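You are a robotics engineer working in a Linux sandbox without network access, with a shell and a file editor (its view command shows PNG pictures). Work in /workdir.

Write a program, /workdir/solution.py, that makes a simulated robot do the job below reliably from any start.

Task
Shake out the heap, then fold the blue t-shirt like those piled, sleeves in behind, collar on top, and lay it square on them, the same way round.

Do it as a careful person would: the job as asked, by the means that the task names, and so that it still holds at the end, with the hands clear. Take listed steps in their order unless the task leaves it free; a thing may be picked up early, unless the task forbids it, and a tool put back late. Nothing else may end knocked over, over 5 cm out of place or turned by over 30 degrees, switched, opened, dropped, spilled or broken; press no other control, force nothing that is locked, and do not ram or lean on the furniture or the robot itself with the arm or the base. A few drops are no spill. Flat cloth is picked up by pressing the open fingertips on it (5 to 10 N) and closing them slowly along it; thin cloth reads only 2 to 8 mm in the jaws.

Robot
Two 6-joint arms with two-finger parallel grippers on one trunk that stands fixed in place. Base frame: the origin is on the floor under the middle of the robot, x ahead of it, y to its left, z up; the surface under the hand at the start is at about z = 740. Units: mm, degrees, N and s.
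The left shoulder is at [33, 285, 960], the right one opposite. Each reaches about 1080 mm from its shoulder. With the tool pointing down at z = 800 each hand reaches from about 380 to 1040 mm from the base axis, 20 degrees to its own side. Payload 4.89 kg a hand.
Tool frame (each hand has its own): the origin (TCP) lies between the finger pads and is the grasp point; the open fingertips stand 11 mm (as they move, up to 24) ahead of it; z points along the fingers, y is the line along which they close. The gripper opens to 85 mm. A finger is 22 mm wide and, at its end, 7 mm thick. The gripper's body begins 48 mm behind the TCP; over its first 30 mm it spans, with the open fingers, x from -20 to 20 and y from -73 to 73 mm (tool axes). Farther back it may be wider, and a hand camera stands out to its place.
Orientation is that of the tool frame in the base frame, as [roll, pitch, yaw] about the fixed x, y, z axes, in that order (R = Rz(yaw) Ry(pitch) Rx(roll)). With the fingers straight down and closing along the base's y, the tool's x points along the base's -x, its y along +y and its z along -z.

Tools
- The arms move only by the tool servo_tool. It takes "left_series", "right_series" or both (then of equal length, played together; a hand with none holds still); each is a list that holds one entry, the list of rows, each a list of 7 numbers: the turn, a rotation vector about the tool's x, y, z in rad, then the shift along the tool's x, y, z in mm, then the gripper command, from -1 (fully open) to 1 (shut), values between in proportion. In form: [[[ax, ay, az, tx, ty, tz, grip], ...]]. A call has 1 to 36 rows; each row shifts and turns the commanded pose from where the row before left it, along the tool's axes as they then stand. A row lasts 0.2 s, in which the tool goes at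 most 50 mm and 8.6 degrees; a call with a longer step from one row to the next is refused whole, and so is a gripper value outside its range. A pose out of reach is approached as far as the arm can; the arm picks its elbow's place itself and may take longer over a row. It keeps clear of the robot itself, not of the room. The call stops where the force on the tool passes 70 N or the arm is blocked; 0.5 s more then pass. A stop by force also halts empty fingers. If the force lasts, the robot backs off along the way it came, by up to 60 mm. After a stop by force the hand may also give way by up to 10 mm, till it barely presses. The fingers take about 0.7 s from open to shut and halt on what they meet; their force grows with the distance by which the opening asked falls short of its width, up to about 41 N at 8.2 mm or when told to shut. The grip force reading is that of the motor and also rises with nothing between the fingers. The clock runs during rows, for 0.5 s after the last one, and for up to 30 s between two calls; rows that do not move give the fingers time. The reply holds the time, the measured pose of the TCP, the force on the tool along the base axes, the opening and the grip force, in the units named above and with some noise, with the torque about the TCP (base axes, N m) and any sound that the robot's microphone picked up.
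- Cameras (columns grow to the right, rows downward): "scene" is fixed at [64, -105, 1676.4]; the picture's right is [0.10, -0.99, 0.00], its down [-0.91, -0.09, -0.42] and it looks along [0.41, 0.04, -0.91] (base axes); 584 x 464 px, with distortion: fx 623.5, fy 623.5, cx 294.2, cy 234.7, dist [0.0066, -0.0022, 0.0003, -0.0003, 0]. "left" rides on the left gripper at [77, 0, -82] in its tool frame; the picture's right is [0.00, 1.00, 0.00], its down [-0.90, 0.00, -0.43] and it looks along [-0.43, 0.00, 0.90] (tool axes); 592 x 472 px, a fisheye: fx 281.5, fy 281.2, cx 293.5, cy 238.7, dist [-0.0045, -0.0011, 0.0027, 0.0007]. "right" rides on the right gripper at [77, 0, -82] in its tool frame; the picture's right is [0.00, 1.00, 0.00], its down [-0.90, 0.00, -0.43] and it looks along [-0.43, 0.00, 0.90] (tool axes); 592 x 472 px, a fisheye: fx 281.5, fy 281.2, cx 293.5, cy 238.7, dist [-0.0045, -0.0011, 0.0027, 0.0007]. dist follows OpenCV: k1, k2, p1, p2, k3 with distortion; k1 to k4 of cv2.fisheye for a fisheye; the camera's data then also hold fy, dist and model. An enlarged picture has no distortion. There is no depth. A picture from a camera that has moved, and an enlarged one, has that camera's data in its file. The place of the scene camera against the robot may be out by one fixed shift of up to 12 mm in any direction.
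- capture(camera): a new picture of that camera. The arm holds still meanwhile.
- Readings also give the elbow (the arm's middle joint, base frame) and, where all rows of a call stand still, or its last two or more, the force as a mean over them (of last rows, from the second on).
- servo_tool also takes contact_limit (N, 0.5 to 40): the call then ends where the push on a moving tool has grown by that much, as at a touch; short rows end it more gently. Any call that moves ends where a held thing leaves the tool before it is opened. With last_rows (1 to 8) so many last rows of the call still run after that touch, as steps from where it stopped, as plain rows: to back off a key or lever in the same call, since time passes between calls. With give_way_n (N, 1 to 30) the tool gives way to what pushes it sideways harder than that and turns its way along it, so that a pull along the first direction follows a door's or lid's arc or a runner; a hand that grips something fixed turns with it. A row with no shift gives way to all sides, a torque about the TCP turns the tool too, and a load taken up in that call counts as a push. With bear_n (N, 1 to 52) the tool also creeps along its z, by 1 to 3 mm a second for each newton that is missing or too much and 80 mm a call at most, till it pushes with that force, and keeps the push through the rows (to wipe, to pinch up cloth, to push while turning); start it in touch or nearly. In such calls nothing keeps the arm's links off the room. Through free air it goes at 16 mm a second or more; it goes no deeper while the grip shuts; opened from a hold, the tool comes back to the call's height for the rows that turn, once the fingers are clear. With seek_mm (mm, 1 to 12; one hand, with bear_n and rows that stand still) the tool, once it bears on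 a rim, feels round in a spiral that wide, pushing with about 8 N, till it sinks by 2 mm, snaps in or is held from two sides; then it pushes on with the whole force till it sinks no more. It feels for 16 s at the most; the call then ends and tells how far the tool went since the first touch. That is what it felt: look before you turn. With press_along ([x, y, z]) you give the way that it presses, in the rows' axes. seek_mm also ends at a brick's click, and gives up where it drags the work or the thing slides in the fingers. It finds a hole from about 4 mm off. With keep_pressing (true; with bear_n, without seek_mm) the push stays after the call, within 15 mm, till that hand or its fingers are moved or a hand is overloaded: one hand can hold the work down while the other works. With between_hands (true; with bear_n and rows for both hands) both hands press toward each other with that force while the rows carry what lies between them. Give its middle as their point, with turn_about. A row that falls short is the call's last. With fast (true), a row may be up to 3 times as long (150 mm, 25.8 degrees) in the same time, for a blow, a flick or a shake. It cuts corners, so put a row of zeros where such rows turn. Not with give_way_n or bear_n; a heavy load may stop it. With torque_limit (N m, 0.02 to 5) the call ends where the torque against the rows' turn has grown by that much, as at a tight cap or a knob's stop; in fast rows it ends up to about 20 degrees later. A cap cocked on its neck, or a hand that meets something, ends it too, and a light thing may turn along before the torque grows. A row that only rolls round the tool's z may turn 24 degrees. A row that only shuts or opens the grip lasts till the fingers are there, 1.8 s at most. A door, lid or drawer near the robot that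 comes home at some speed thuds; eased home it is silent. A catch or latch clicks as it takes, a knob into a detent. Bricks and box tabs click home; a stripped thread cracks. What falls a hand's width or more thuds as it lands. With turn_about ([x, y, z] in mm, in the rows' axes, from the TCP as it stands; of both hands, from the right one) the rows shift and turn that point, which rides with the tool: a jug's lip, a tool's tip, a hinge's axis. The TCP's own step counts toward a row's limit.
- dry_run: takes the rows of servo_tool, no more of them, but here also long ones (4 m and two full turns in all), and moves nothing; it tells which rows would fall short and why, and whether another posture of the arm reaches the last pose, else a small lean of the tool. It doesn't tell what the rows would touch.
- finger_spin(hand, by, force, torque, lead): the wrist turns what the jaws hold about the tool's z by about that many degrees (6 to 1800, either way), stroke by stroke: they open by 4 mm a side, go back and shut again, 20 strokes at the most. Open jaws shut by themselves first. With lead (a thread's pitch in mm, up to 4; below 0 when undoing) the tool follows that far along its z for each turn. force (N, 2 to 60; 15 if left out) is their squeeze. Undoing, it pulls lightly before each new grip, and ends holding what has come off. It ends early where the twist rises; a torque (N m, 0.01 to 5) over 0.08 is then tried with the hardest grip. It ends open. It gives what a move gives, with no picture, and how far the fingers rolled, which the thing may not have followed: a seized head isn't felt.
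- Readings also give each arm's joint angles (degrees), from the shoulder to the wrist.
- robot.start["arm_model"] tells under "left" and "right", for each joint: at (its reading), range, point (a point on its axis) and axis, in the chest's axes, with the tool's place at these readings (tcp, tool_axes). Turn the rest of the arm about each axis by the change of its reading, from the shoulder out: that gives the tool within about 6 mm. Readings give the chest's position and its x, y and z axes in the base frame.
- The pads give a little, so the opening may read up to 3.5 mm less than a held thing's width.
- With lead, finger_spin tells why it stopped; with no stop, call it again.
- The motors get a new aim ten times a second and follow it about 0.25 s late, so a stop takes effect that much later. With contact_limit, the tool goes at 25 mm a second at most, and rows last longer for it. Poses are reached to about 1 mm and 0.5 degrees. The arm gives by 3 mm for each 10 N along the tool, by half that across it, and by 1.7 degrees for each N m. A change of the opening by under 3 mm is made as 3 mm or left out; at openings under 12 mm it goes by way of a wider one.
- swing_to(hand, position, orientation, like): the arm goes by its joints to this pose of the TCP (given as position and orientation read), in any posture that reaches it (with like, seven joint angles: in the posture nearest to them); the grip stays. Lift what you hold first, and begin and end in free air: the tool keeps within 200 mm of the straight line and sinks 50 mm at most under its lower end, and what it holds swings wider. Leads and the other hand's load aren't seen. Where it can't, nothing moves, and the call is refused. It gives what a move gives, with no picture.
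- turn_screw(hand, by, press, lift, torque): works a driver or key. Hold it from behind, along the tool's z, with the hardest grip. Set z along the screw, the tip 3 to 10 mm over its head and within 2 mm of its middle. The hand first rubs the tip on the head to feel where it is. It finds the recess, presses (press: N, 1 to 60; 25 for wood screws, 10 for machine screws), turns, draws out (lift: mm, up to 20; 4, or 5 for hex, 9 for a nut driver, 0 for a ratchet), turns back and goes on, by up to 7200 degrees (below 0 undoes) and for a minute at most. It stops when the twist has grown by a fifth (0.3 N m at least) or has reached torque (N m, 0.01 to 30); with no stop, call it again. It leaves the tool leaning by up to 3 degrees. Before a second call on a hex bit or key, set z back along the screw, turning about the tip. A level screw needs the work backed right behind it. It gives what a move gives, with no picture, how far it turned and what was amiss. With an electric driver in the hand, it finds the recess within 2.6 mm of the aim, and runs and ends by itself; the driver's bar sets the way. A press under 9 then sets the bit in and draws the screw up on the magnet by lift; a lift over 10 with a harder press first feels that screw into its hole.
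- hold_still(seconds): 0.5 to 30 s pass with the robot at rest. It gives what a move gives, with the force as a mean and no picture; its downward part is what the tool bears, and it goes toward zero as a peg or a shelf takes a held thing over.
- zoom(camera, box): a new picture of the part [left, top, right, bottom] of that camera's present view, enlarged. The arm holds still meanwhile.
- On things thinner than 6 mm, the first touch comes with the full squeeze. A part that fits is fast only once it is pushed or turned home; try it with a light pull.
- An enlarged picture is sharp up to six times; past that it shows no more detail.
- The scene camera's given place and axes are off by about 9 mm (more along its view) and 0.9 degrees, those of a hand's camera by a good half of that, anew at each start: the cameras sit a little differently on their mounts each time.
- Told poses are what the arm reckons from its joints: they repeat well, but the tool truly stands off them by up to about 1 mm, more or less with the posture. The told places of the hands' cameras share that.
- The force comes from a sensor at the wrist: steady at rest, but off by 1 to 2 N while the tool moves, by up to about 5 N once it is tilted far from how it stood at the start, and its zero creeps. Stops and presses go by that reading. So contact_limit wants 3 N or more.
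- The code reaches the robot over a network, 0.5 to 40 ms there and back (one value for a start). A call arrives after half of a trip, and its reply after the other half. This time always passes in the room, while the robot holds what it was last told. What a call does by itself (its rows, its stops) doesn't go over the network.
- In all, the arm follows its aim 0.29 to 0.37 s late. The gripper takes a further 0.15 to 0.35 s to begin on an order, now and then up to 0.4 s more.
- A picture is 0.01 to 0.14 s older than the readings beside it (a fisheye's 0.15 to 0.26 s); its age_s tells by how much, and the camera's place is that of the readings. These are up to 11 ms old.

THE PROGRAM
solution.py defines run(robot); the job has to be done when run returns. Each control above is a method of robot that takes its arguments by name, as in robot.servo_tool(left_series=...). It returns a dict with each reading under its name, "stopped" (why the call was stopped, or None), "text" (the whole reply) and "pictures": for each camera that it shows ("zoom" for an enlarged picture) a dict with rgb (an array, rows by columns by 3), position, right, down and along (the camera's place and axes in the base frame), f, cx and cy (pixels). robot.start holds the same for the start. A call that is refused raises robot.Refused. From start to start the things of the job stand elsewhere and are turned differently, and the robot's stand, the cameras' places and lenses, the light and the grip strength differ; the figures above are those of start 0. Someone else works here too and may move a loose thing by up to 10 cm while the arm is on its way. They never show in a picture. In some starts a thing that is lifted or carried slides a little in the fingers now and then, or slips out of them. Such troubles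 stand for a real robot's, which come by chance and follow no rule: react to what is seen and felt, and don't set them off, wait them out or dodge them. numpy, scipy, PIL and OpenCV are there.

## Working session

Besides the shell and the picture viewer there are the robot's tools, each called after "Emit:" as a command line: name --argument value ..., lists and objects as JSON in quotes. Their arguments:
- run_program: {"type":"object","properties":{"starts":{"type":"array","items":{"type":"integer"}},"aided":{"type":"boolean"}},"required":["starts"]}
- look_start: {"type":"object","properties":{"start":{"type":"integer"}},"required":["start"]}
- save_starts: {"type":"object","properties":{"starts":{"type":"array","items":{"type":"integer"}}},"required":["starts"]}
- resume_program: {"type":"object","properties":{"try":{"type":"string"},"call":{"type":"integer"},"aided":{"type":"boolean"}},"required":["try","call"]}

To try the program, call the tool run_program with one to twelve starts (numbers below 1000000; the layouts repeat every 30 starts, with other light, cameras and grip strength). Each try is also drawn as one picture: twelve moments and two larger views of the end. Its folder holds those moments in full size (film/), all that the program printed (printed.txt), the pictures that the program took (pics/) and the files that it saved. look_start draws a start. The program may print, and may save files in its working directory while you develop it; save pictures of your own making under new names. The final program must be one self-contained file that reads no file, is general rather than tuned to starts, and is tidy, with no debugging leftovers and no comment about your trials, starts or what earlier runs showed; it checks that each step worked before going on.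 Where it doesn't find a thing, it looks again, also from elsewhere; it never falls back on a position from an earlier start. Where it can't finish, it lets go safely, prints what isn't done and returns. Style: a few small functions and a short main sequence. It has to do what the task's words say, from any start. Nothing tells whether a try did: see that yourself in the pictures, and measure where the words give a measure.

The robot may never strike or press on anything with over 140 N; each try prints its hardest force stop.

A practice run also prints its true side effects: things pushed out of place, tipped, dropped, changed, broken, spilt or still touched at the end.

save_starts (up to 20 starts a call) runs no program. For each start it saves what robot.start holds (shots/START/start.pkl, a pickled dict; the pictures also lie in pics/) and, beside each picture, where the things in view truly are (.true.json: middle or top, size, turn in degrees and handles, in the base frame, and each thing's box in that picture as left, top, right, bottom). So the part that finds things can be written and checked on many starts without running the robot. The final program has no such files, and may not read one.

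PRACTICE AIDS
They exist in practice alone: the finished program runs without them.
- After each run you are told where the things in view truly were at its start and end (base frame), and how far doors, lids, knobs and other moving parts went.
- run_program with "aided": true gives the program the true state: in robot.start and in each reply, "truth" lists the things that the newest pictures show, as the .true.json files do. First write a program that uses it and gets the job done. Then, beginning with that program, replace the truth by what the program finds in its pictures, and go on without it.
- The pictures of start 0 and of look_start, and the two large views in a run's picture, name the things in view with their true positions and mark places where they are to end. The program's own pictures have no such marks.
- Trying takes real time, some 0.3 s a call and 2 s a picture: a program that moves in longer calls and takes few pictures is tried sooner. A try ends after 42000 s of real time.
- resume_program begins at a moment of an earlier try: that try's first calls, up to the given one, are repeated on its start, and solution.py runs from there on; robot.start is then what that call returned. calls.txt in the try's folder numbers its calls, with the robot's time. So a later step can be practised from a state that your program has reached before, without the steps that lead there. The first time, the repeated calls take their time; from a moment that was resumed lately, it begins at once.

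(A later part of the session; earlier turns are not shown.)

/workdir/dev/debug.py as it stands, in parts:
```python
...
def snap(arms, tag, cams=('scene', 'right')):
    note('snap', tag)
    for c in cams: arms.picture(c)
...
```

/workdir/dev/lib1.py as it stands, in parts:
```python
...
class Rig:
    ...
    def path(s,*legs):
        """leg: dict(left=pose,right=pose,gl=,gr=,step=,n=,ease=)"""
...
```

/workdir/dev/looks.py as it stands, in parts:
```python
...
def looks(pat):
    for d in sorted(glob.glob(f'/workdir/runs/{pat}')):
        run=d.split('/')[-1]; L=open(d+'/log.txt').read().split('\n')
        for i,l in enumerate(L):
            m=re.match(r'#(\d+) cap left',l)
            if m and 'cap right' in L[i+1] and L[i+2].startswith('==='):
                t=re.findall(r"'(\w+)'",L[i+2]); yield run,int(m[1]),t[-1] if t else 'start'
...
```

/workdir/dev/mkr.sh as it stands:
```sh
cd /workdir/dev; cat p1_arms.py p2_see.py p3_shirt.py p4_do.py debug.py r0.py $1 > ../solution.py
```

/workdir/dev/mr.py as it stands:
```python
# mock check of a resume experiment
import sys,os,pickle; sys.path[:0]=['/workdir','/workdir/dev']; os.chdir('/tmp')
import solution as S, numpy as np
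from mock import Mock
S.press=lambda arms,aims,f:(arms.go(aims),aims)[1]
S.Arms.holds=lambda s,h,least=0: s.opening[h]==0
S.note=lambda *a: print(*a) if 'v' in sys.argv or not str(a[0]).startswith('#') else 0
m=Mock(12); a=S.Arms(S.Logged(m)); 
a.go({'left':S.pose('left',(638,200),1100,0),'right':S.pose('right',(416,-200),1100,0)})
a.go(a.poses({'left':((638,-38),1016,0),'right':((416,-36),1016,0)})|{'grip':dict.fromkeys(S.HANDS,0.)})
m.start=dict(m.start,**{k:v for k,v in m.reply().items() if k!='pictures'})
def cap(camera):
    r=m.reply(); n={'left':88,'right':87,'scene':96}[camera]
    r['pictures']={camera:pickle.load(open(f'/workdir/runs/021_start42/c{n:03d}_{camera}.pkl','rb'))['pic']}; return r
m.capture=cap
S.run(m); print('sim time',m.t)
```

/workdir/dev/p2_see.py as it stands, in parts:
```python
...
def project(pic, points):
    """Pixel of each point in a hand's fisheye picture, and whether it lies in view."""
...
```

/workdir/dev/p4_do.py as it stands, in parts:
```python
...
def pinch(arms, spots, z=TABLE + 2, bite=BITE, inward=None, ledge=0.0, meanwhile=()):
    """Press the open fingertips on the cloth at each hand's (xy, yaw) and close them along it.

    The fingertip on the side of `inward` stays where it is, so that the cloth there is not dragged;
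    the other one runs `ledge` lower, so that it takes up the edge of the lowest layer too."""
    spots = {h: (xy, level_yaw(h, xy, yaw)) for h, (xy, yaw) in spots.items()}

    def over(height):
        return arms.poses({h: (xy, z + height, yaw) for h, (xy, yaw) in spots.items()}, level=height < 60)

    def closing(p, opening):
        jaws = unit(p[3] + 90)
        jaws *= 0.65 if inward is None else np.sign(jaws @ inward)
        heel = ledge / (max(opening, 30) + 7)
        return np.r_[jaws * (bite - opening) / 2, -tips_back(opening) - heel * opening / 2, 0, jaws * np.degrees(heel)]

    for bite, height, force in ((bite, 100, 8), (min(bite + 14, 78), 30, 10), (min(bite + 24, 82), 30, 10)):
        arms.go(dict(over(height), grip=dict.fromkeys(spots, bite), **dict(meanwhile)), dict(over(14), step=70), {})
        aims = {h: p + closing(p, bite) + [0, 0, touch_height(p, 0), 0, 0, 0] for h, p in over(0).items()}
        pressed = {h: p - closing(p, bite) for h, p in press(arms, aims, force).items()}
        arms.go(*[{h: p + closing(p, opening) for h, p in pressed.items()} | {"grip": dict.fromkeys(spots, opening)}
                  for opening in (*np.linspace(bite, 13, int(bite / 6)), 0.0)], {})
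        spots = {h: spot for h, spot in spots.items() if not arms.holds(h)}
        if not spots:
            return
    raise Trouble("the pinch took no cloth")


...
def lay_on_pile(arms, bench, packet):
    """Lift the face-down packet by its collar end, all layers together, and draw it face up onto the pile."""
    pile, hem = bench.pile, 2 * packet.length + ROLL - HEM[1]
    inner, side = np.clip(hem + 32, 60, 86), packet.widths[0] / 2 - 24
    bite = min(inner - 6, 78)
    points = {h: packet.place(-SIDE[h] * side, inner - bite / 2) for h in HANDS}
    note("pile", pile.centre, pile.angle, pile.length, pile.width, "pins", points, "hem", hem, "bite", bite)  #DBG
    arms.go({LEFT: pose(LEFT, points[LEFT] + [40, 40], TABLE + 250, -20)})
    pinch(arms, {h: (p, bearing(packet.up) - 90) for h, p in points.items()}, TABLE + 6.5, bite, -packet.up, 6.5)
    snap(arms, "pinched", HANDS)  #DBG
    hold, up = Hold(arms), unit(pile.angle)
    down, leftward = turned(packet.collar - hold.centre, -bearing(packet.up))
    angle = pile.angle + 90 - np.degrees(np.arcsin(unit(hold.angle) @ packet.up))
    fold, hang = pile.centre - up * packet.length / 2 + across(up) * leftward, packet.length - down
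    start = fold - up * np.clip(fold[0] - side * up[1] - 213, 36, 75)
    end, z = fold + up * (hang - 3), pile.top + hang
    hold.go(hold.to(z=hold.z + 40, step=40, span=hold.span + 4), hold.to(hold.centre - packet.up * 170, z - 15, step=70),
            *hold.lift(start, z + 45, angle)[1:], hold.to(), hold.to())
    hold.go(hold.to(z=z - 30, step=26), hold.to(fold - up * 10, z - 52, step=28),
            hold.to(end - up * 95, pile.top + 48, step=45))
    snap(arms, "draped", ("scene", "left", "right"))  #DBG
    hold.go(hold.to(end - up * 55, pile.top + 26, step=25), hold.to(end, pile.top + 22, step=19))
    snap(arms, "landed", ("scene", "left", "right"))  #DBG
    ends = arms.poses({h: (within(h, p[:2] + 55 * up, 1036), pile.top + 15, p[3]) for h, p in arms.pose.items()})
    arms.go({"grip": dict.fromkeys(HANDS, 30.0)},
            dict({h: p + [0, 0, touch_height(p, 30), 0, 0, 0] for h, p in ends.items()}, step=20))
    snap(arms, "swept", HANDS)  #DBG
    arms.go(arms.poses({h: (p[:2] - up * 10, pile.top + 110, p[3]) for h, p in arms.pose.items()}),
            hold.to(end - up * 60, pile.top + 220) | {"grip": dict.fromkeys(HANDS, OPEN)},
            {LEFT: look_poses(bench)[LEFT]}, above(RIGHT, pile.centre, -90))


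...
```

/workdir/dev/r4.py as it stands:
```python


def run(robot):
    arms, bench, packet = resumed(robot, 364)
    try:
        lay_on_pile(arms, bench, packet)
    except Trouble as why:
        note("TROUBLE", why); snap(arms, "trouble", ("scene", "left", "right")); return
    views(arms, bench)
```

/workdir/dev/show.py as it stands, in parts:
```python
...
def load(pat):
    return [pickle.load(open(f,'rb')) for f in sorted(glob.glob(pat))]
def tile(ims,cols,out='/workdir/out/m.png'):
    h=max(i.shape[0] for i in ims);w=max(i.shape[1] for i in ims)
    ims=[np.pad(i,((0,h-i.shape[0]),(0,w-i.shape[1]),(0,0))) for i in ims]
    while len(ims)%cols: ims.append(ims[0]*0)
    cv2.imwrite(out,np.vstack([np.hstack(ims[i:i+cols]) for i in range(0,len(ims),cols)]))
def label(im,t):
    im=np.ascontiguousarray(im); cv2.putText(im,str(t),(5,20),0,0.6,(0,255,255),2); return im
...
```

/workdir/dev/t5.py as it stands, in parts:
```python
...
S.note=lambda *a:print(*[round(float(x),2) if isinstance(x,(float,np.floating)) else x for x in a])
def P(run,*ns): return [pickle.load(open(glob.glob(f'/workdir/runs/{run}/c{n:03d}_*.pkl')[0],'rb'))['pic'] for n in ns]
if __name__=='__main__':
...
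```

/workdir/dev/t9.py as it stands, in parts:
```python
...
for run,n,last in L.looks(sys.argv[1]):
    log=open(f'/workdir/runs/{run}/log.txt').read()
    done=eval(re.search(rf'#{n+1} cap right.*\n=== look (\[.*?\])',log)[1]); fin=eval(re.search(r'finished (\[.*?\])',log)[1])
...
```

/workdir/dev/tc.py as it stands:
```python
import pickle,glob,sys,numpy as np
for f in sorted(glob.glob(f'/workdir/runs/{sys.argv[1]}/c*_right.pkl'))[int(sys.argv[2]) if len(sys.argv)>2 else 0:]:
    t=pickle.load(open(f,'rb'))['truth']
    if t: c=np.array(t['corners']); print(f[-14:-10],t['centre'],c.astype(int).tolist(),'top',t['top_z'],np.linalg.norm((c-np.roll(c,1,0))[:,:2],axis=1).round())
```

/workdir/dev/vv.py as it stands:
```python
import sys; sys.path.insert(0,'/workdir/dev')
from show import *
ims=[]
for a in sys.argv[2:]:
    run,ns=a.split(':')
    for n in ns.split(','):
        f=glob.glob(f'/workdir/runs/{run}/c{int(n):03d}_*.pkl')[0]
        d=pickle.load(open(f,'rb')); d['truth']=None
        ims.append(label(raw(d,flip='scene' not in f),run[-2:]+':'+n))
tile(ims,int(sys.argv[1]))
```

View /workdir/out/a1.png

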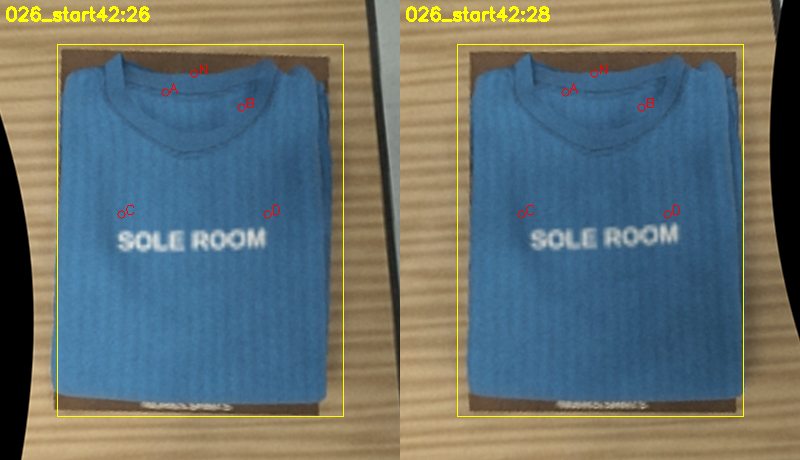

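View /workdir/out/a2.png

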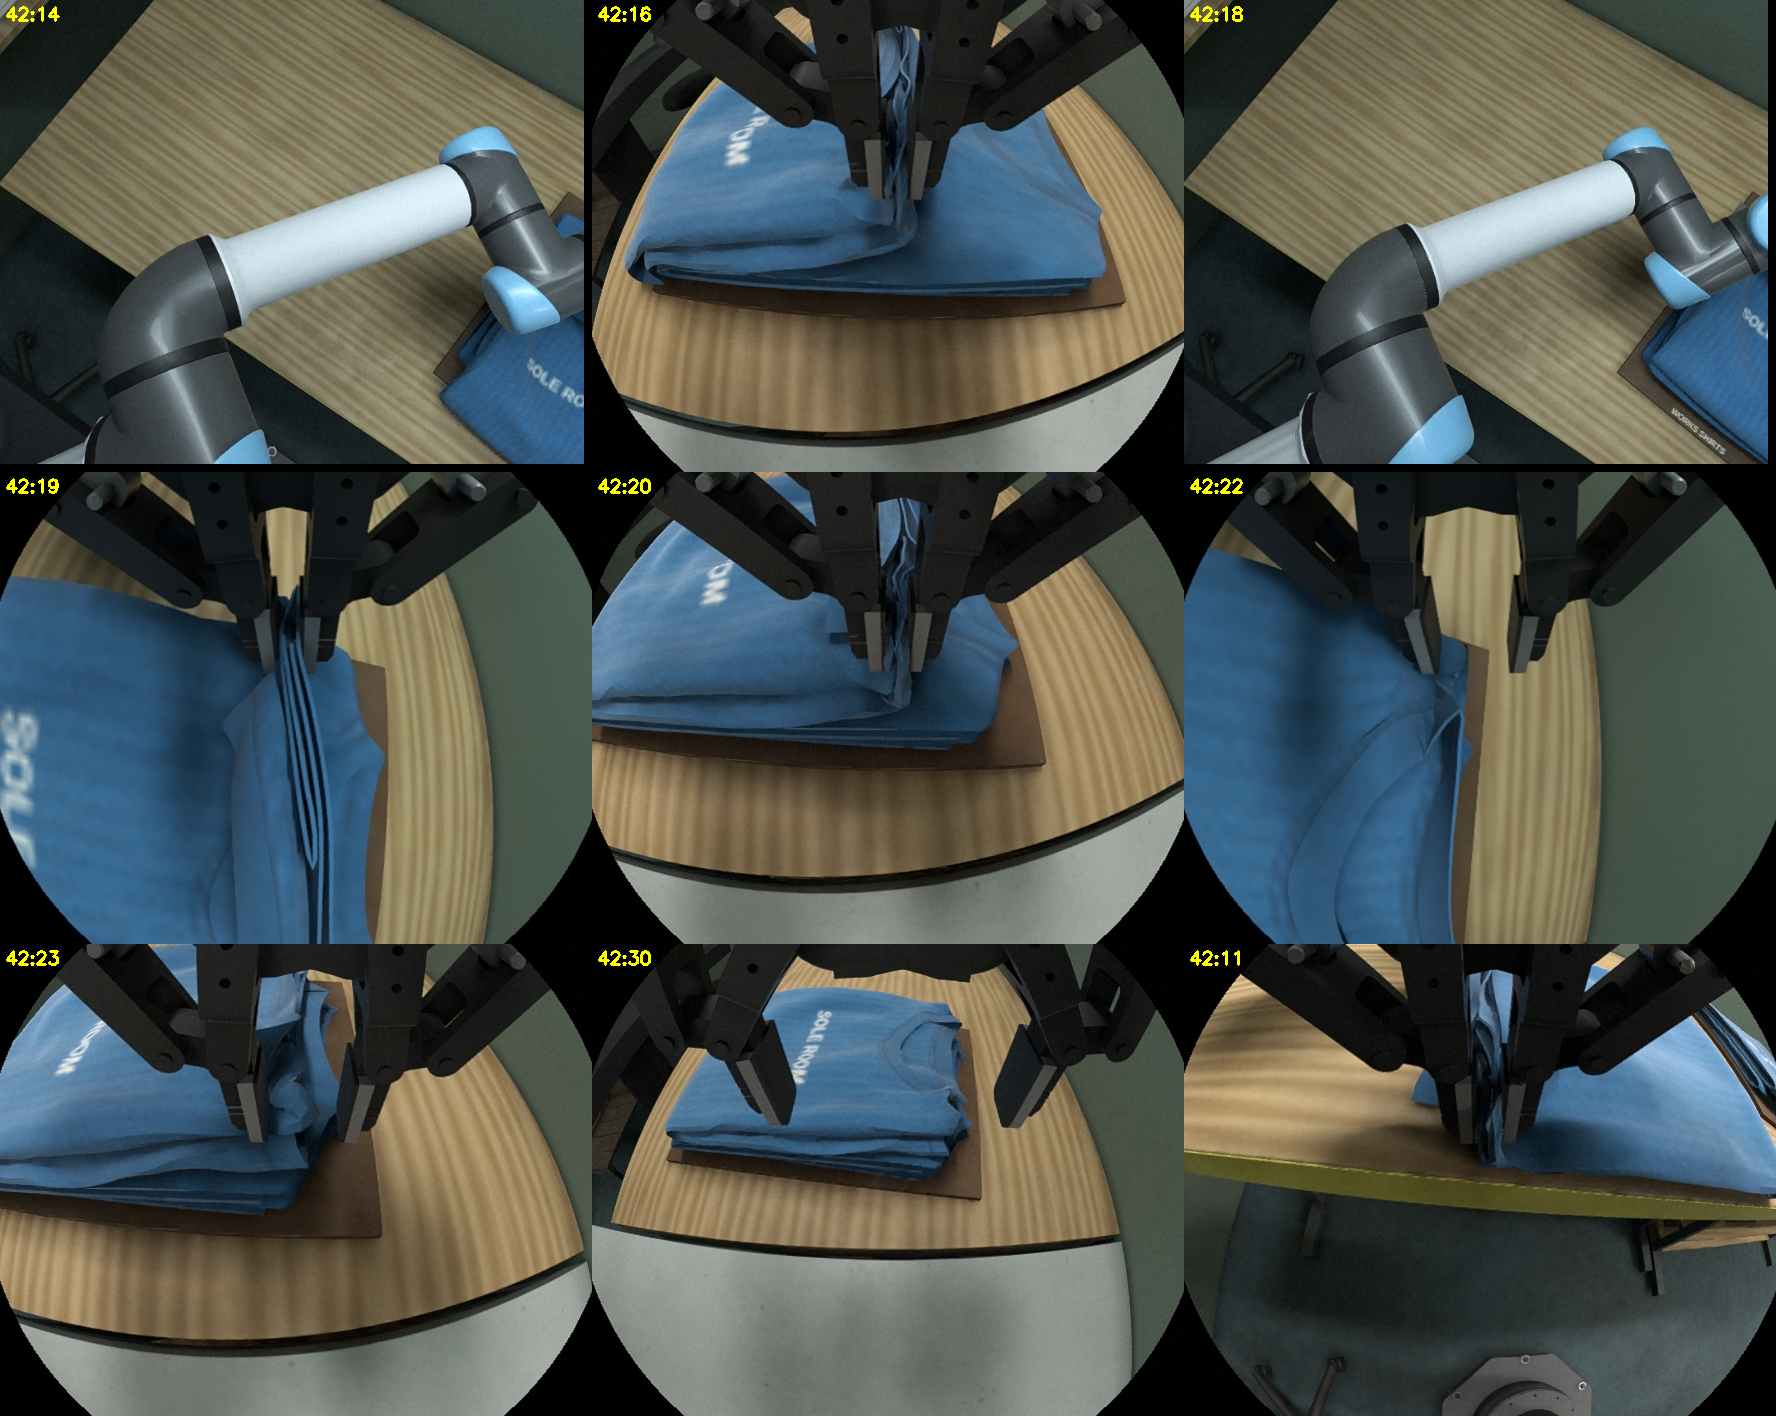

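```bash
cd /workdir; for r in 023 024 026; do echo == $r; grep -E '^#|torque|_force' runs/${r}_start42/texts.txt | grep -v grasp | awk '/^#/{n=$0; next} {printf "%s %s | ", n, $0; if (/right_torque/) print ""}' | sed -n 4,8p | cut -c1-260; done; cat dev/pk.py; cat dev/show.py | head -60
```

```text
== 023
#6 left_force: [0.1, -0.2, 0.2] | #6 left_torque: [0.08, 0.01, 0.02] | #6 right_force: [0.0, 0.6, -1.2] | #6 right_torque: [-0.08, 0.0, -0.02] | 
#7 left_force: [-0.1, 0.0, -0.1] | #7 left_torque: [0.02, -0.02, 0.03] | #7 right_force: [-0.2, 0.9, 0.1] | #7 right_torque: [-0.13, 0.0, -0.01] | 
#8 left_force: [-1.4, -0.6, 6.6] | #8 left_torque: [-0.15, -0.03, -0.03] | #8 right_force: [0.9, 0.7, 6.0] | #8 right_torque: [-0.25, 0.04, 0.02] | 
#9 left_force: [-1.1, 3.6, 10.4] | #9 left_torque: [-0.11, 0.04, -0.02] | #9 right_force: [2.5, 4.1, 9.2] | #9 right_torque: [-0.26, 0.18, -0.06] | 
#12 left_force: [-1.3, -0.3, -0.6] | #12 left_torque: [0.01, -0.02, 0.01] | #12 right_force: [1.8, 0.7, -1.4] | #12 right_torque: [-0.17, 0.1, 0.0] | 
== 024
#6 left_force: [-0.5, 0.3, -0.3] | #6 left_torque: [-0.03, -0.06, 0.02] | #6 right_force: [-0.6, 0.5, -0.4] | #6 right_torque: [-0.05, -0.1, 0.0] | 
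#7 left_force: [-0.5, 0.0, 0.2] | #7 left_torque: [0.02, -0.07, 0.02] | #7 right_force: [-0.1, 1.0, -1.1] | #7 right_torque: [-0.14, 0.0, -0.01] | 
#8 left_force: [-1.3, 0.6, 5.1] | #8 left_torque: [-0.16, 0.0, -0.04] | #8 right_force: [0.5, 1.4, 6.7] | #8 right_torque: [-0.38, 0.08, -0.03] | 
#9 left_force: [-0.5, 3.6, 12.1] | #9 left_torque: [-0.08, 0.01, 0.01] | #9 right_force: [2.3, 5.0, 9.0] | #9 right_torque: [-0.34, 0.05, -0.04] | 
#12 left_force: [0.1, -1.0, -0.1] | #12 left_torque: [0.08, 0.04, -0.06] | #12 right_force: [-0.7, 1.3, -1.5] | #12 right_torque: [-0.04, -0.09, -0.1] | 
== 026
#6 left_force: [-0.4, -0.3, 0.3] | #6 left_torque: [0.09, -0.07, 0.02] | #6 right_force: [-0.5, 0.4, -0.3] | #6 right_torque: [-0.05, -0.05, -0.01] | 
#7 left_force: [-0.7, 0.0, 0.0] | #7 left_torque: [0.02, -0.08, 0.02] | #7 right_force: [-0.1, 0.5, 0.1] | #7 right_torque: [-0.06, -0.02, -0.01] | 
#8 left_force: [-1.6, 0.2, 6.6] | #8 left_torque: [-0.17, -0.07, 0.04] | #8 right_force: [0.5, 0.9, 4.5] | #8 right_torque: [-0.3, -0.04, 0.03] | 
#9 left_force: [-2.0, 2.6, 12.3] | #9 left_torque: [0.01, 0.08, 0.04] | #9 right_force: [-0.6, 3.0, 10.8] | #9 right_torque: [-0.2, 0.01, 0.01] | 
#12 left_force: [-0.5, -1.2, -0.9] | #12 left_torque: [0.07, -0.06, -0.1] | #12 right_force: [-0.8, 2.1, -1.2] | #12 right_torque: [-0.13, -0.11, -0.12] | 
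import sys; sys.path.insert(0,'/workdir/dev')
from show import *
P={'49':(94,459.5,351.7,90.27),'56':(93,451.9,365.6,93.32),'42':(88,531.3,326.3,90.18),'31':(91,605.8,335.2,90.86),'33':(91,455.2,348.6,90.66),'34':(92,644.5,380.3,91.66)}
ims=[]
for s,(n,x,y,a) in P.items():
    d=pickle.load(open(glob.glob(f'/workdir/runs/021_start{s}/c{n:03d}_*.pkl')[0],'rb'))
    up=np.array([np.cos(np.radians(a)),np.sin(np.radians(a))]); le=np.array([-up[1],up[0]])
    res=0.45
    D,O=np.meshgrid(np.arange(-25,130,res),np.arange(170,-170,-res),indexing='ij')
    pts=np.array([x,y])-D[...,None]*up+O[...,None]*le
    u,v,_=project(d['pic'],np.dstack([pts,np.full(D.shape,746.)]).reshape(-1,3))
    im=cv2.remap(d['pic']['rgb'][:,:,::-1].copy(),u.reshape(D.shape).astype('f4'),v.reshape(D.shape).astype('f4'),cv2.INTER_CUBIC)
    g=im[...,0].astype('f4'); m=np.median(g[200:300,200:500]); blue=im[...,0]>im[...,2]
    e=np.clip(128+(g-m)*5,0,255).astype('u1'); im[blue]=np.dstack([e]*3)[blue]
    for dd in range(0,130,20):
        for o in (-138,-117,-80,0,80,117,138): cv2.drawMarker(im,(int((170-o)/res),int((dd+25)/res)),(0,0,255),0,5)
        cv2.putText(im,str(dd),(0,int((dd+25)/res)+4),0,.4,(255,255,255),1)
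    ims.append(label(im,s))
tile(ims,2)
import pickle,glob,sys,cv2,numpy as np
sys.path.insert(0,'/workdir/dev')
from geo import *
def load(pat):
    return [pickle.load(open(f,'rb')) for f in sorted(glob.glob(pat))]
def tile(ims,cols,out='/workdir/out/m.png'):
    h=max(i.shape[0] for i in ims);w=max(i.shape[1] for i in ims)
    ims=[np.pad(i,((0,h-i.shape[0]),(0,w-i.shape[1]),(0,0))) for i in ims]
    while len(ims)%cols: ims.append(ims[0]*0)
    cv2.imwrite(out,np.vstack([np.hstack(ims[i:i+cols]) for i in range(0,len(ims),cols)]))
def label(im,t):
    im=np.ascontiguousarray(im); cv2.putText(im,str(t),(5,20),0,0.6,(0,255,255),2); return im
def marks(im,d,fn):
    if d.get('truth'):
        for i,p in enumerate(d['truth']['own_corners']+[d['truth']['neck']]):
            u,v=fn(np.array(p)); cv2.circle(im,(int(u),int(v)),4,(0,0,255),1); cv2.putText(im,'ABCDN'[i],(int(u)+4,int(v)),0,.45,(0,0,255),1)
    return im
def top(d,res=2.,xr=(200,1100),yr=(-250,750),z=745):
    im,ok=ortho(d['pic'],z,xr,yr,res); im=im[:,:,::-1].copy()
    return marks(im,d,lambda p:((yr[1]-p[1])/res,(xr[1]-p[0])/res))
def raw(d,flip=True):
    im=d['pic']['rgb'][:,:,::-1]; h,w=im.shape[:2]
    if flip: im=im[::-1,::-1]
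    def fn(p):
        u,v,_=project(d['pic'],p); return (w-1-u,h-1-v) if flip else (u,v)
    return marks(im.copy(),d,fn)
import json
def pics(run):
    out=[]
    for f in sorted(glob.glob(f'{run}/pics/*.png')):
        p={k:(np.array(v) if isinstance(v,list) else v) for k,v in json.load(open(f[:-3]+'json')).items()}
        p['rgb']=cv2.imread(f)[:,:,::-1].copy(); out.append(dict(pic=p,name=f.split('/')[-1][:-4]))
    return out
```

```bash
cd /workdir; cat > dev/pk.py <<'E'
# enhanced close view of a packet's collar end: pk.py run... (uses the last 'strip' line with len<450 in the log)
import sys,re; sys.path.insert(0,'/workdir/dev')
from show import *
ims=[]
for run in sys.argv[1:]:
    lines=open(f'/workdir/runs/{run}/log.txt').read().split('\n'); found=[]
    for i,l in enumerate(lines):
        if l.startswith('strip'):
            v=[float(a) for a in re.findall(r'-?\d+\.?\d*',l)]
            if v[3]<450: found.append((int(re.findall(r'#(\d+) cap left',"\n".join(lines[:i]))[-1]),*v[:4]))
    for n,x,y,a,L in found:
        d=pickle.load(open(glob.glob(f'/workdir/runs/{run}/c{n:03d}_*.pkl')[0],'rb'))
        up=np.array([np.cos(np.radians(a)),np.sin(np.radians(a))]); le=np.array([-up[1],up[0]])
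        res=0.6
        D,O=np.meshgrid(np.arange(-25,160,res),np.arange(170,-170,-res),indexing='ij')
        pts=np.array([x,y])-D[...,None]*up+O[...,None]*le
        u,v,_=project(d['pic'],np.dstack([pts,np.full(D.shape,748.)]).reshape(-1,3))
        im=cv2.remap(d['pic']['rgb'][:,:,::-1].copy(),u.reshape(D.shape).astype('f4'),v.reshape(D.shape).astype('f4'),cv2.INTER_CUBIC)
        g=im[...,0].astype('f4'); m=np.median(g[150:280,150:400]); blue=im[...,0]>im[...,2]
        e=np.clip(128+(g-m)*5,0,255).astype('u1'); im[blue]=np.dstack([e]*3)[blue]
        for dd in range(0,160,20):
            for o in (-138,-112,-80,0,80,112,138): cv2.drawMarker(im,(int((170-o)/res),int((dd+25)/res)),(0,0,255),0,5)
            cv2.putText(im,str(dd),(0,int((dd+25)/res)+4),0,.4,(255,255,255),1)
        ims.append(label(im,f'{run} L{L:.0f} H{2*L-671:.0f}'))
tile(ims,3)
E
python dev/pk.py 026_start42 024_start42 021_start42 021_start49 021_start56 021_start31 021_start33 021_start34
```

```text
(no output)
```

View /workdir/out/m.png

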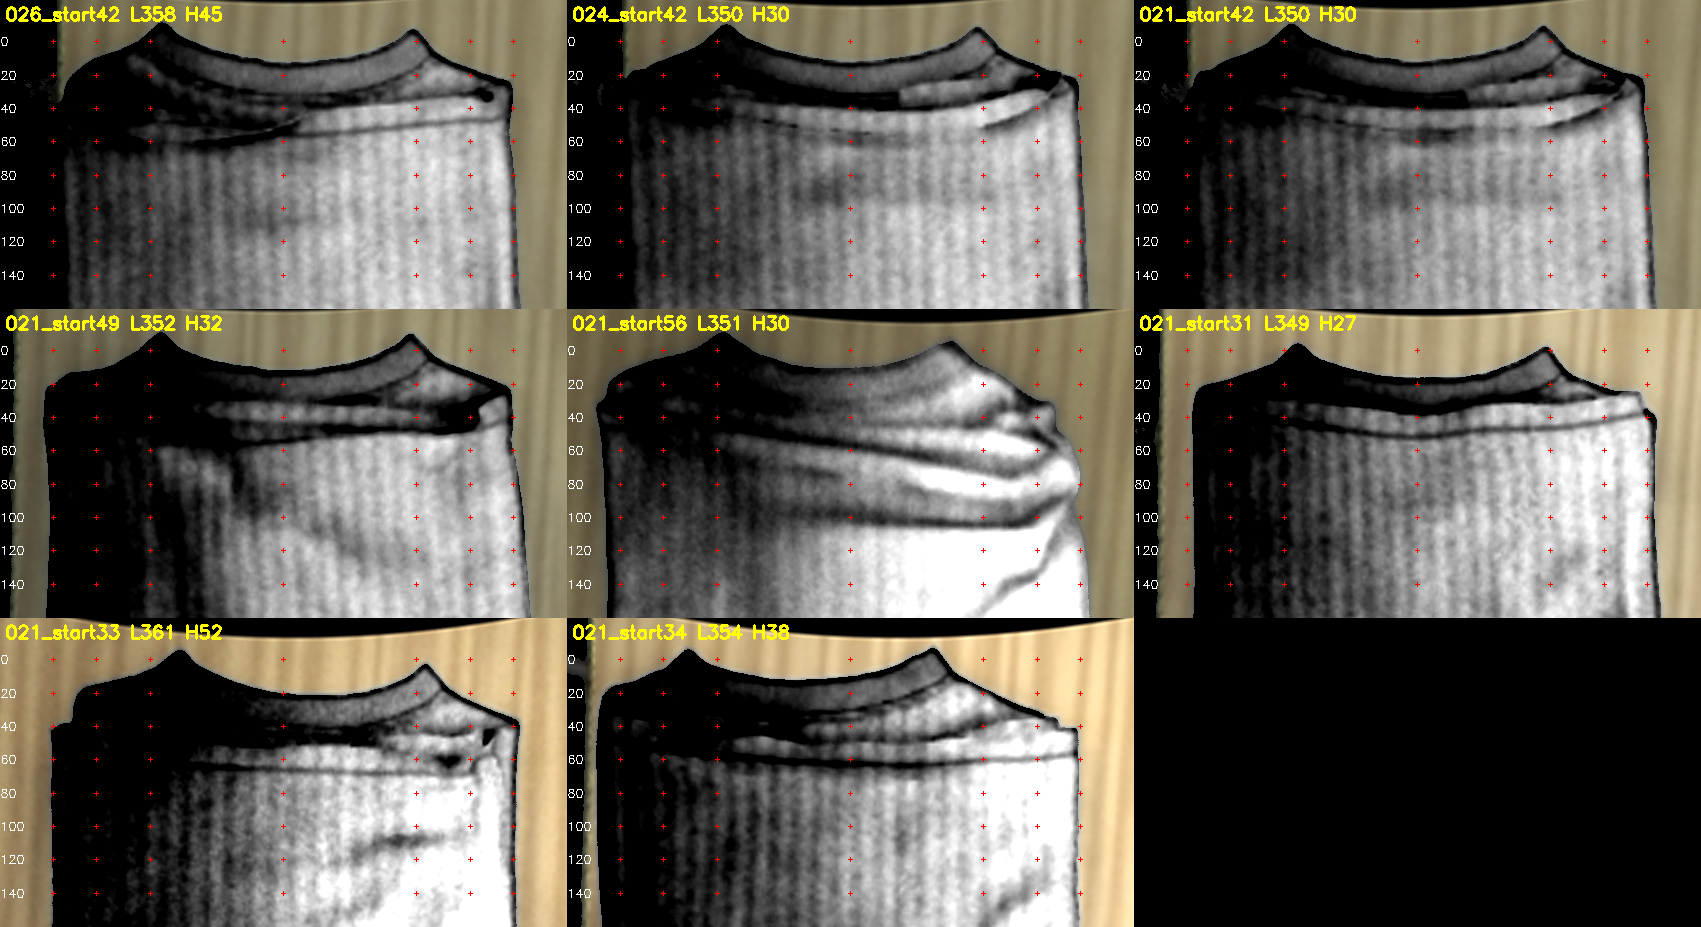

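```bash
cd /workdir; python - <<'E'
s=open('dev/p4_do.py').read()
s=s.replace("""    inner, side = np.clip(hem + 32, 60, 86), packet.widths[0] / 2 - 24
    bite = min(inner - 6, 78)
""","""    inner, side = max(hem + 26, 60), packet.widths[0] / 2 - 24
    bite = min(inner - 6, 84)
""")
s=s.replace("TABLE + 6.5, bite, -packet.up, 6.5)","TABLE + 7, bite, -packet.up, 7.0)")
s=s.replace("p[:2] + 55 * up, 1036","p[:2] + 72 * up, 1036")
s=s.replace("((bite, 100, 8), (min(bite + 14, 78), 30, 10), (min(bite + 24, 82), 30, 10))","((bite, 100, 8), (min(bite + 14, 84), 30, 10), (min(bite + 24, 84), 30, 10))")
s=s.replace("""    snap(arms, "draped", ("scene", "left", "right"))  #DBG
""","")
s=s.replace("""snap(arms, "landed", ("scene", "left", "right"))""","""snap(arms, "landed", HANDS)""")
open('dev/p4_do.py','w').write(s)
E
sed -i 's/resumed(robot, 364)/resumed(robot, 383)/' dev/r4.py; sh dev/mkr.sh r4.py; python dev/mr.py v | tail -3 | cut -c1-200
```

```text
snap turned
#26 cap right
sim time 35.19999999999997
```

Emit:
resume_program --try "021_start42" --call 81 --aided true

```text
start 42: the program ran to its end; ended at 206 s after 29 calls; force stops 0; side effects: none; picture: runs/027_start42/film.png
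truly, at the start (base frame, mm): blue works t-shirt middle [628.0, 112.0, 786.0], its own corners (two of the hem, then the upper outer ends) [[734.0, 109.0, 742.0], [698.0, 114.0, 741.0], [703.0, 185.0, 770.0], [707.0, 171.0, 744.0]], the middle of its top edge [565.0, 110.0, 819.0], 13% lying open; folded blue t-shirt middle [719.0, -312.0, 777.0], turned -96.0 degrees; folded blue t-shirt middle [735.0, -315.0, 757.0], turned -98.0 degrees; shirt board middle [715.0, -307.0, 744.0], turned -97.0 degrees
truly, at the end (base frame, mm): blue works t-shirt middle [711.0, -305.0, 797.0], its own corners (two of the hem, then the upper outer ends) [[830.0, -287.0, 796.0], [807.0, -359.0, 795.0], [791.0, -235.0, 802.0], [754.0, -387.0, 797.0]], the middle of its top edge [844.0, -329.0, 808.0], 25% lying open; folded blue t-shirt middle [778.0, -319.0, 777.0], turned -97.0 degrees; folded blue t-shirt middle [793.0, -320.0, 757.0], turned -100.0 degrees; shirt board middle [715.0, -308.0, 744.0], turned -97.0 degrees
```

```bash
cd /workdir; cat runs/027*/log.txt | cut -c1-220; python dev/tc.py 027_start42; ls runs/027_start42 runs/027_start42/film; grep -v -e joint -e elbow -e chest -e orient runs/027_start42/texts.txt | sed -n '/^#12$/,$p' | head -70 | cut -c1-200
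```

```text
#1 rows 9 t=162.2 (+2.4) real 110 |l [641 194 784] F[-1.6 -1.2  1.9] w4.0 |r [418 196 783] F[0.8 0.3 0.7] w6.0 
#2 rows 8 t=165.2 (+3.0) real 112 |l [639 230 856] F[-0.1  0.1 -0.3] w30.0 |r [422   5 963] F[ 0.3  0.9 -1. ] w30.0 
#3 rows 12 t=168.3 (+3.1) real 11 |l [ 531   70 1124] F[-0.4  0.  -0.6] w30.0 |r [ 717 -389 1126] F[-0.9  0.9 -0.3] w30.0 
#4 cap right [[569, 235, 750], [486, 227, 750], [614, 189, 746], [456, 181, 751]] [532.0, 306.0, 742.0] 0.28
#5 cap left
strip [522.5 323.2] 92.75 len 375.94 w [267.4 279. ] bulge 10.43 skew 2.73 letters 0
pile [ 716.8 -311.7] -5.98 358.0 281.37 pins {'left': array([635.2, 263.7]), 'right': array([416. , 253.1])} hem 80.87 bite 84
#6 rows 4 t=170.0 (+1.7) real 4 |l [ 675  303 1013] F[-0.4 -0.4  0.1] w30.0 
#7 rows 12 t=173.0 (+3.0) real 9 |l [638 265 784] F[-0.3  0.1  0.1] w84.4 |r [416 254 784] F[ 0.1  0.7 -0.1] w84.4 
#8 rows 3 t=174.9 (+1.9) real 72 |l [636 266 756] F[0.1 0.1 2.6] w84.0 |r [415 255 756] F[1.2 0.5 5. ] w84.8 
press left 729.9 2.5 right 729.9 5.1
#9 rows 3 t=177.4 (+2.5) real 122 |l [637 265 758] F[-0.8 -1.9 18.7] w77.2 |r [415 255 756] F[1.2 0.7 9.8] w84.8 
press left 728.2 18.6 right 729.0 9.9
#10 rows 3 t=179.2 (+1.8) real 89 |l [637 266 755] F[ 0.  -1.8 18.6] w84.8 |r [415 255 755] F[ 0.4  2.  12.4] w85.6 
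press left 731.4 18.5 right 729.6 12.5
#11 rows 3 t=181.0 (+1.8) real 56 |l [636 265 756] F[ 0.1 -0.2 12.1] w84.0 |r [415 255 755] F[ 1.6  2.1 13.2] w85.6 
press left 734.6 12.0 right 730.9 13.3
#12 rows 16 t=185.4 (+4.4) real 271 |l [637 228 772] F[-0.1  1.5  6.5] w10.4 |r [417 216 770] F[2.6 4.  9.4] w9.2 
snap pinched
#13 cap left
#14 cap right [[570, 225, 760], [486, 217, 754], [611, 188, 744], [456, 176, 750]] [529.0, 249.0, 748.0] 0.22
#15 rows 14 t=189.1 (+3.7) real 183 |l [ 466 -174 1122] F[-0.2 -1.1 -1.1] w9.6 |r [ 444 -396 1121] F[-1.   1.4 -1.4] w8.4 
#16 rows 12 t=192.1 (+3.0) real 155 |l [ 712 -200  858] F[-0.9 -0.7  0.4] w9.6 |r [ 689 -425  858] F[-1.6  1.6 -0.2] w8.4 
#17 rows 5 t=193.8 (+1.7) real 101 |l [ 800 -206  830] F[-2.3 -1.7  1.4] w9.6 |r [ 782 -431  832] F[-1.4  2.   1.9] w8.4 
snap landed
#18 cap left
#19 cap right [[798, -275, 825], [796, -360, 807], [760, -233, 799], [741, -387, 796]] [767.0, -312.0, 816.0] 0.21
#20 rows 5 t=196.0 (+2.2) real 129 |l [ 866 -209  830] F[-0.5 -1.5  0.2] w30.4 |r [ 855 -439  822] F[0.2 0.5 0.1] w30.4 
snap swept
#21 cap left
#22 cap right [[830, -287, 796], [807, -359, 795], [793, -235, 801], [754, -387, 797]] [829.0, -324.0, 812.0] 0.24
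#23 rows 23 t=201.3 (+5.3) real 89 |l [ 689  454 1105] F[-0.3 -0.2  0.1] w85.2 |r [ 716 -387 1124] F[-0.4  0.7  0.6] w85.2 
snap end
#24 cap scene
#25 cap right [[830, -287, 796], [807, -359, 795], [791, -235, 802], [754, -387, 797]] [844.0, -329.0, 808.0] 0.25
topped over 5596.0 print 798 719 [-6.7 -0.3] [17.1  2.5]
topped False
#26 rows 10 t=204.2 (+2.9) real 7 |r [ 717 -235 1124] F[ 0.1  0.7 -0.9] w85.2 
snap turned
#27 cap right [[830, -287, 796], [807, -359, 795], [791, -235, 802], [754, -387, 797]] [844.0, -329.0, 808.0] 0.25
#28 rows 4 t=205.6 (+1.4) real 4 |r [ 806 -512  935] F[0.  0.9 0.7] w85.2 
snap turned
#29 cap right [[830, -287, 796], [807, -359, 795], [791, -235, 802], [754, -387, 797]] [844.0, -329.0, 808.0] 0.25
c004 [534.0, 116.0, 751.0] [[410, 304, 748], [397, -38, 758], [664, -43, 759], [664, 295, 748]] top 780.0 [254. 342. 267. 338.]
c014 [533.0, 113.0, 752.0] [[441, 260, 741], [397, -35, 757], [663, -41, 759], [659, 238, 771]] top 785.0 [219. 298. 266. 279.]
c019 [691.0, -305.0, 797.0] [[545, -429, 760], [787, -447, 794], [810, -182, 812], [567, -159, 777]] top 842.0 [271. 243. 266. 244.]
c022 [711.0, -305.0, 798.0] [[542, -420, 802], [846, -442, 798], [890, -207, 813], [583, -162, 774]] top 844.0 [261. 305. 239. 310.]
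c025 [711.0, -305.0, 797.0] [[541, -421, 795], [864, -445, 804], [901, -215, 811], [583, -162, 772]] top 828.0 [262. 324. 233. 322.]
c027 [711.0, -305.0, 797.0] [[541, -421, 795], [864, -445, 804], [901, -215, 811], [583, -162, 772]] top 828.0 [262. 324. 233. 322.]
c029 [711.0, -305.0, 797.0] [[541, -421, 795], [864, -445, 804], [901, -215, 811], [583, -162, 772]] top 828.0 [262. 324. 233. 322.]
runs/027_start42:
c004_right.pkl
c005_left.pkl
c013_left.pkl
c014_right.pkl
c018_left.pkl
c019_right.pkl
c021_left.pkl
c022_right.pkl
c024_scene.pkl
c025_right.pkl
c027_right.pkl
c029_right.pkl
calls.txt
film
film.png
log.txt
pics
printed.txt
solution.py
texts.txt

runs/027_start42/film:
00_160s.png
01_168s.png
02_168s.png
03_177s.png
04_177s.png
05_189s.png
06_189s.png
07_201s.png
08_201s.png
09_201s.png
10_201s.png
11_206s.png
#12
time: 185.4
left_position: [637.0, 227.6, 771.7]
left_force: [-0.1, 1.5, 6.5]
left_torque: [-0.05, 0.04, -0.03]
left_grip_width: 10.4
left_grasp_force: 31.5
right_position: [416.9, 215.7, 770.3]
right_force: [2.6, 4.0, 9.4]
right_torque: [-0.25, 0.06, -0.05]
right_grip_width: 9.2
right_grasp_force: 35.2
#15
time: 189.1
left_position: [466.1, -174.0, 1121.6]
left_force: [-0.2, -1.1, -1.1]
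left_mean force: [-0.46, -1.17, -0.8]
left_torque: [0.1, -0.01, -0.11]
left_grip_width: 9.6
left_grasp_force: 28.3
right_position: [444.3, -396.4, 1121.1]
right_force: [-1.0, 1.4, -1.4]
right_mean force: [-0.56, 0.65, -0.65]
right_torque: [-0.06, -0.15, -0.13]
right_grip_width: 8.4
right_grasp_force: 33.2
#16
time: 192.1
left_position: [712.4, -199.7, 857.5]
left_force: [-0.9, -0.7, 0.4]
left_torque: [0.05, 0.05, -0.11]
left_grip_width: 9.6
left_grasp_force: 28.8
right_position: [689.4, -425.1, 857.8]
right_force: [-1.6, 1.6, -0.2]
right_torque: [-0.08, -0.15, -0.14]
right_grip_width: 8.4
right_grasp_force: 33.4
#17
time: 193.8
left_position: [800.0, -205.5, 830.5]
left_force: [-2.3, -1.7, 1.4]
left_torque: [0.13, 0.12, -0.04]
left_grip_width: 9.6
left_grasp_force: 27.8
right_position: [782.5, -430.9, 831.5]
right_force: [-1.4, 2.0, 1.9]
right_torque: [0.03, 0.05, -0.12]
right_grip_width: 8.4
right_grasp_force: 34.5
#20
time: 196.0
left_position: [865.6, -208.6, 829.8]
left_force: [-0.5, -1.5, 0.2]
left_torque: [0.21, -0.06, 0.15]
left_grip_width: 30.4
left_grasp_force: 0.0
right_position: [854.8, -438.6, 822.4]
right_force: [0.2, 0.5, 0.1]
right_torque: [-0.06, 0.07, -0.01]
right_grip_width: 30.4
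right_grasp_force: 0.1
#23
time: 201.3
left_position: [689.0, 453.6, 1104.7]
left_force: [-0.3, -0.2, 0.1]
left_torque: [0.06, -0.04, 0.02]
left_grip_width: 85.2
left_grasp_force: 0.0
right_position: [716.0, -386.7, 1123.5]
```

View /workdir/runs/027_start42/film.png

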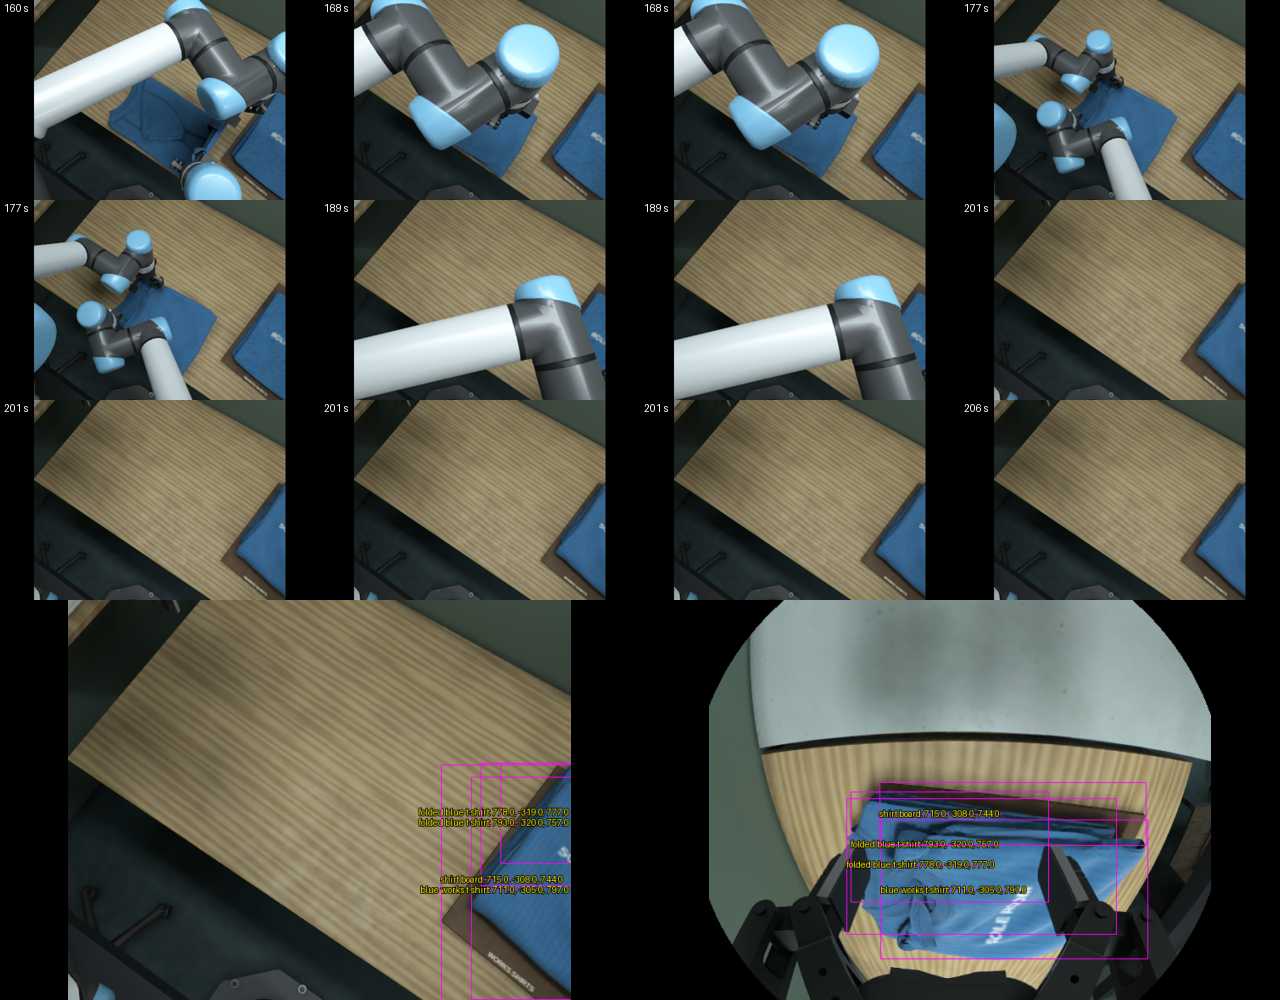

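```bash
cd /workdir; python dev/vv.py 3 027_start42:5,13,14,18,19,25,21,22,29
```

```text
(no output)
```

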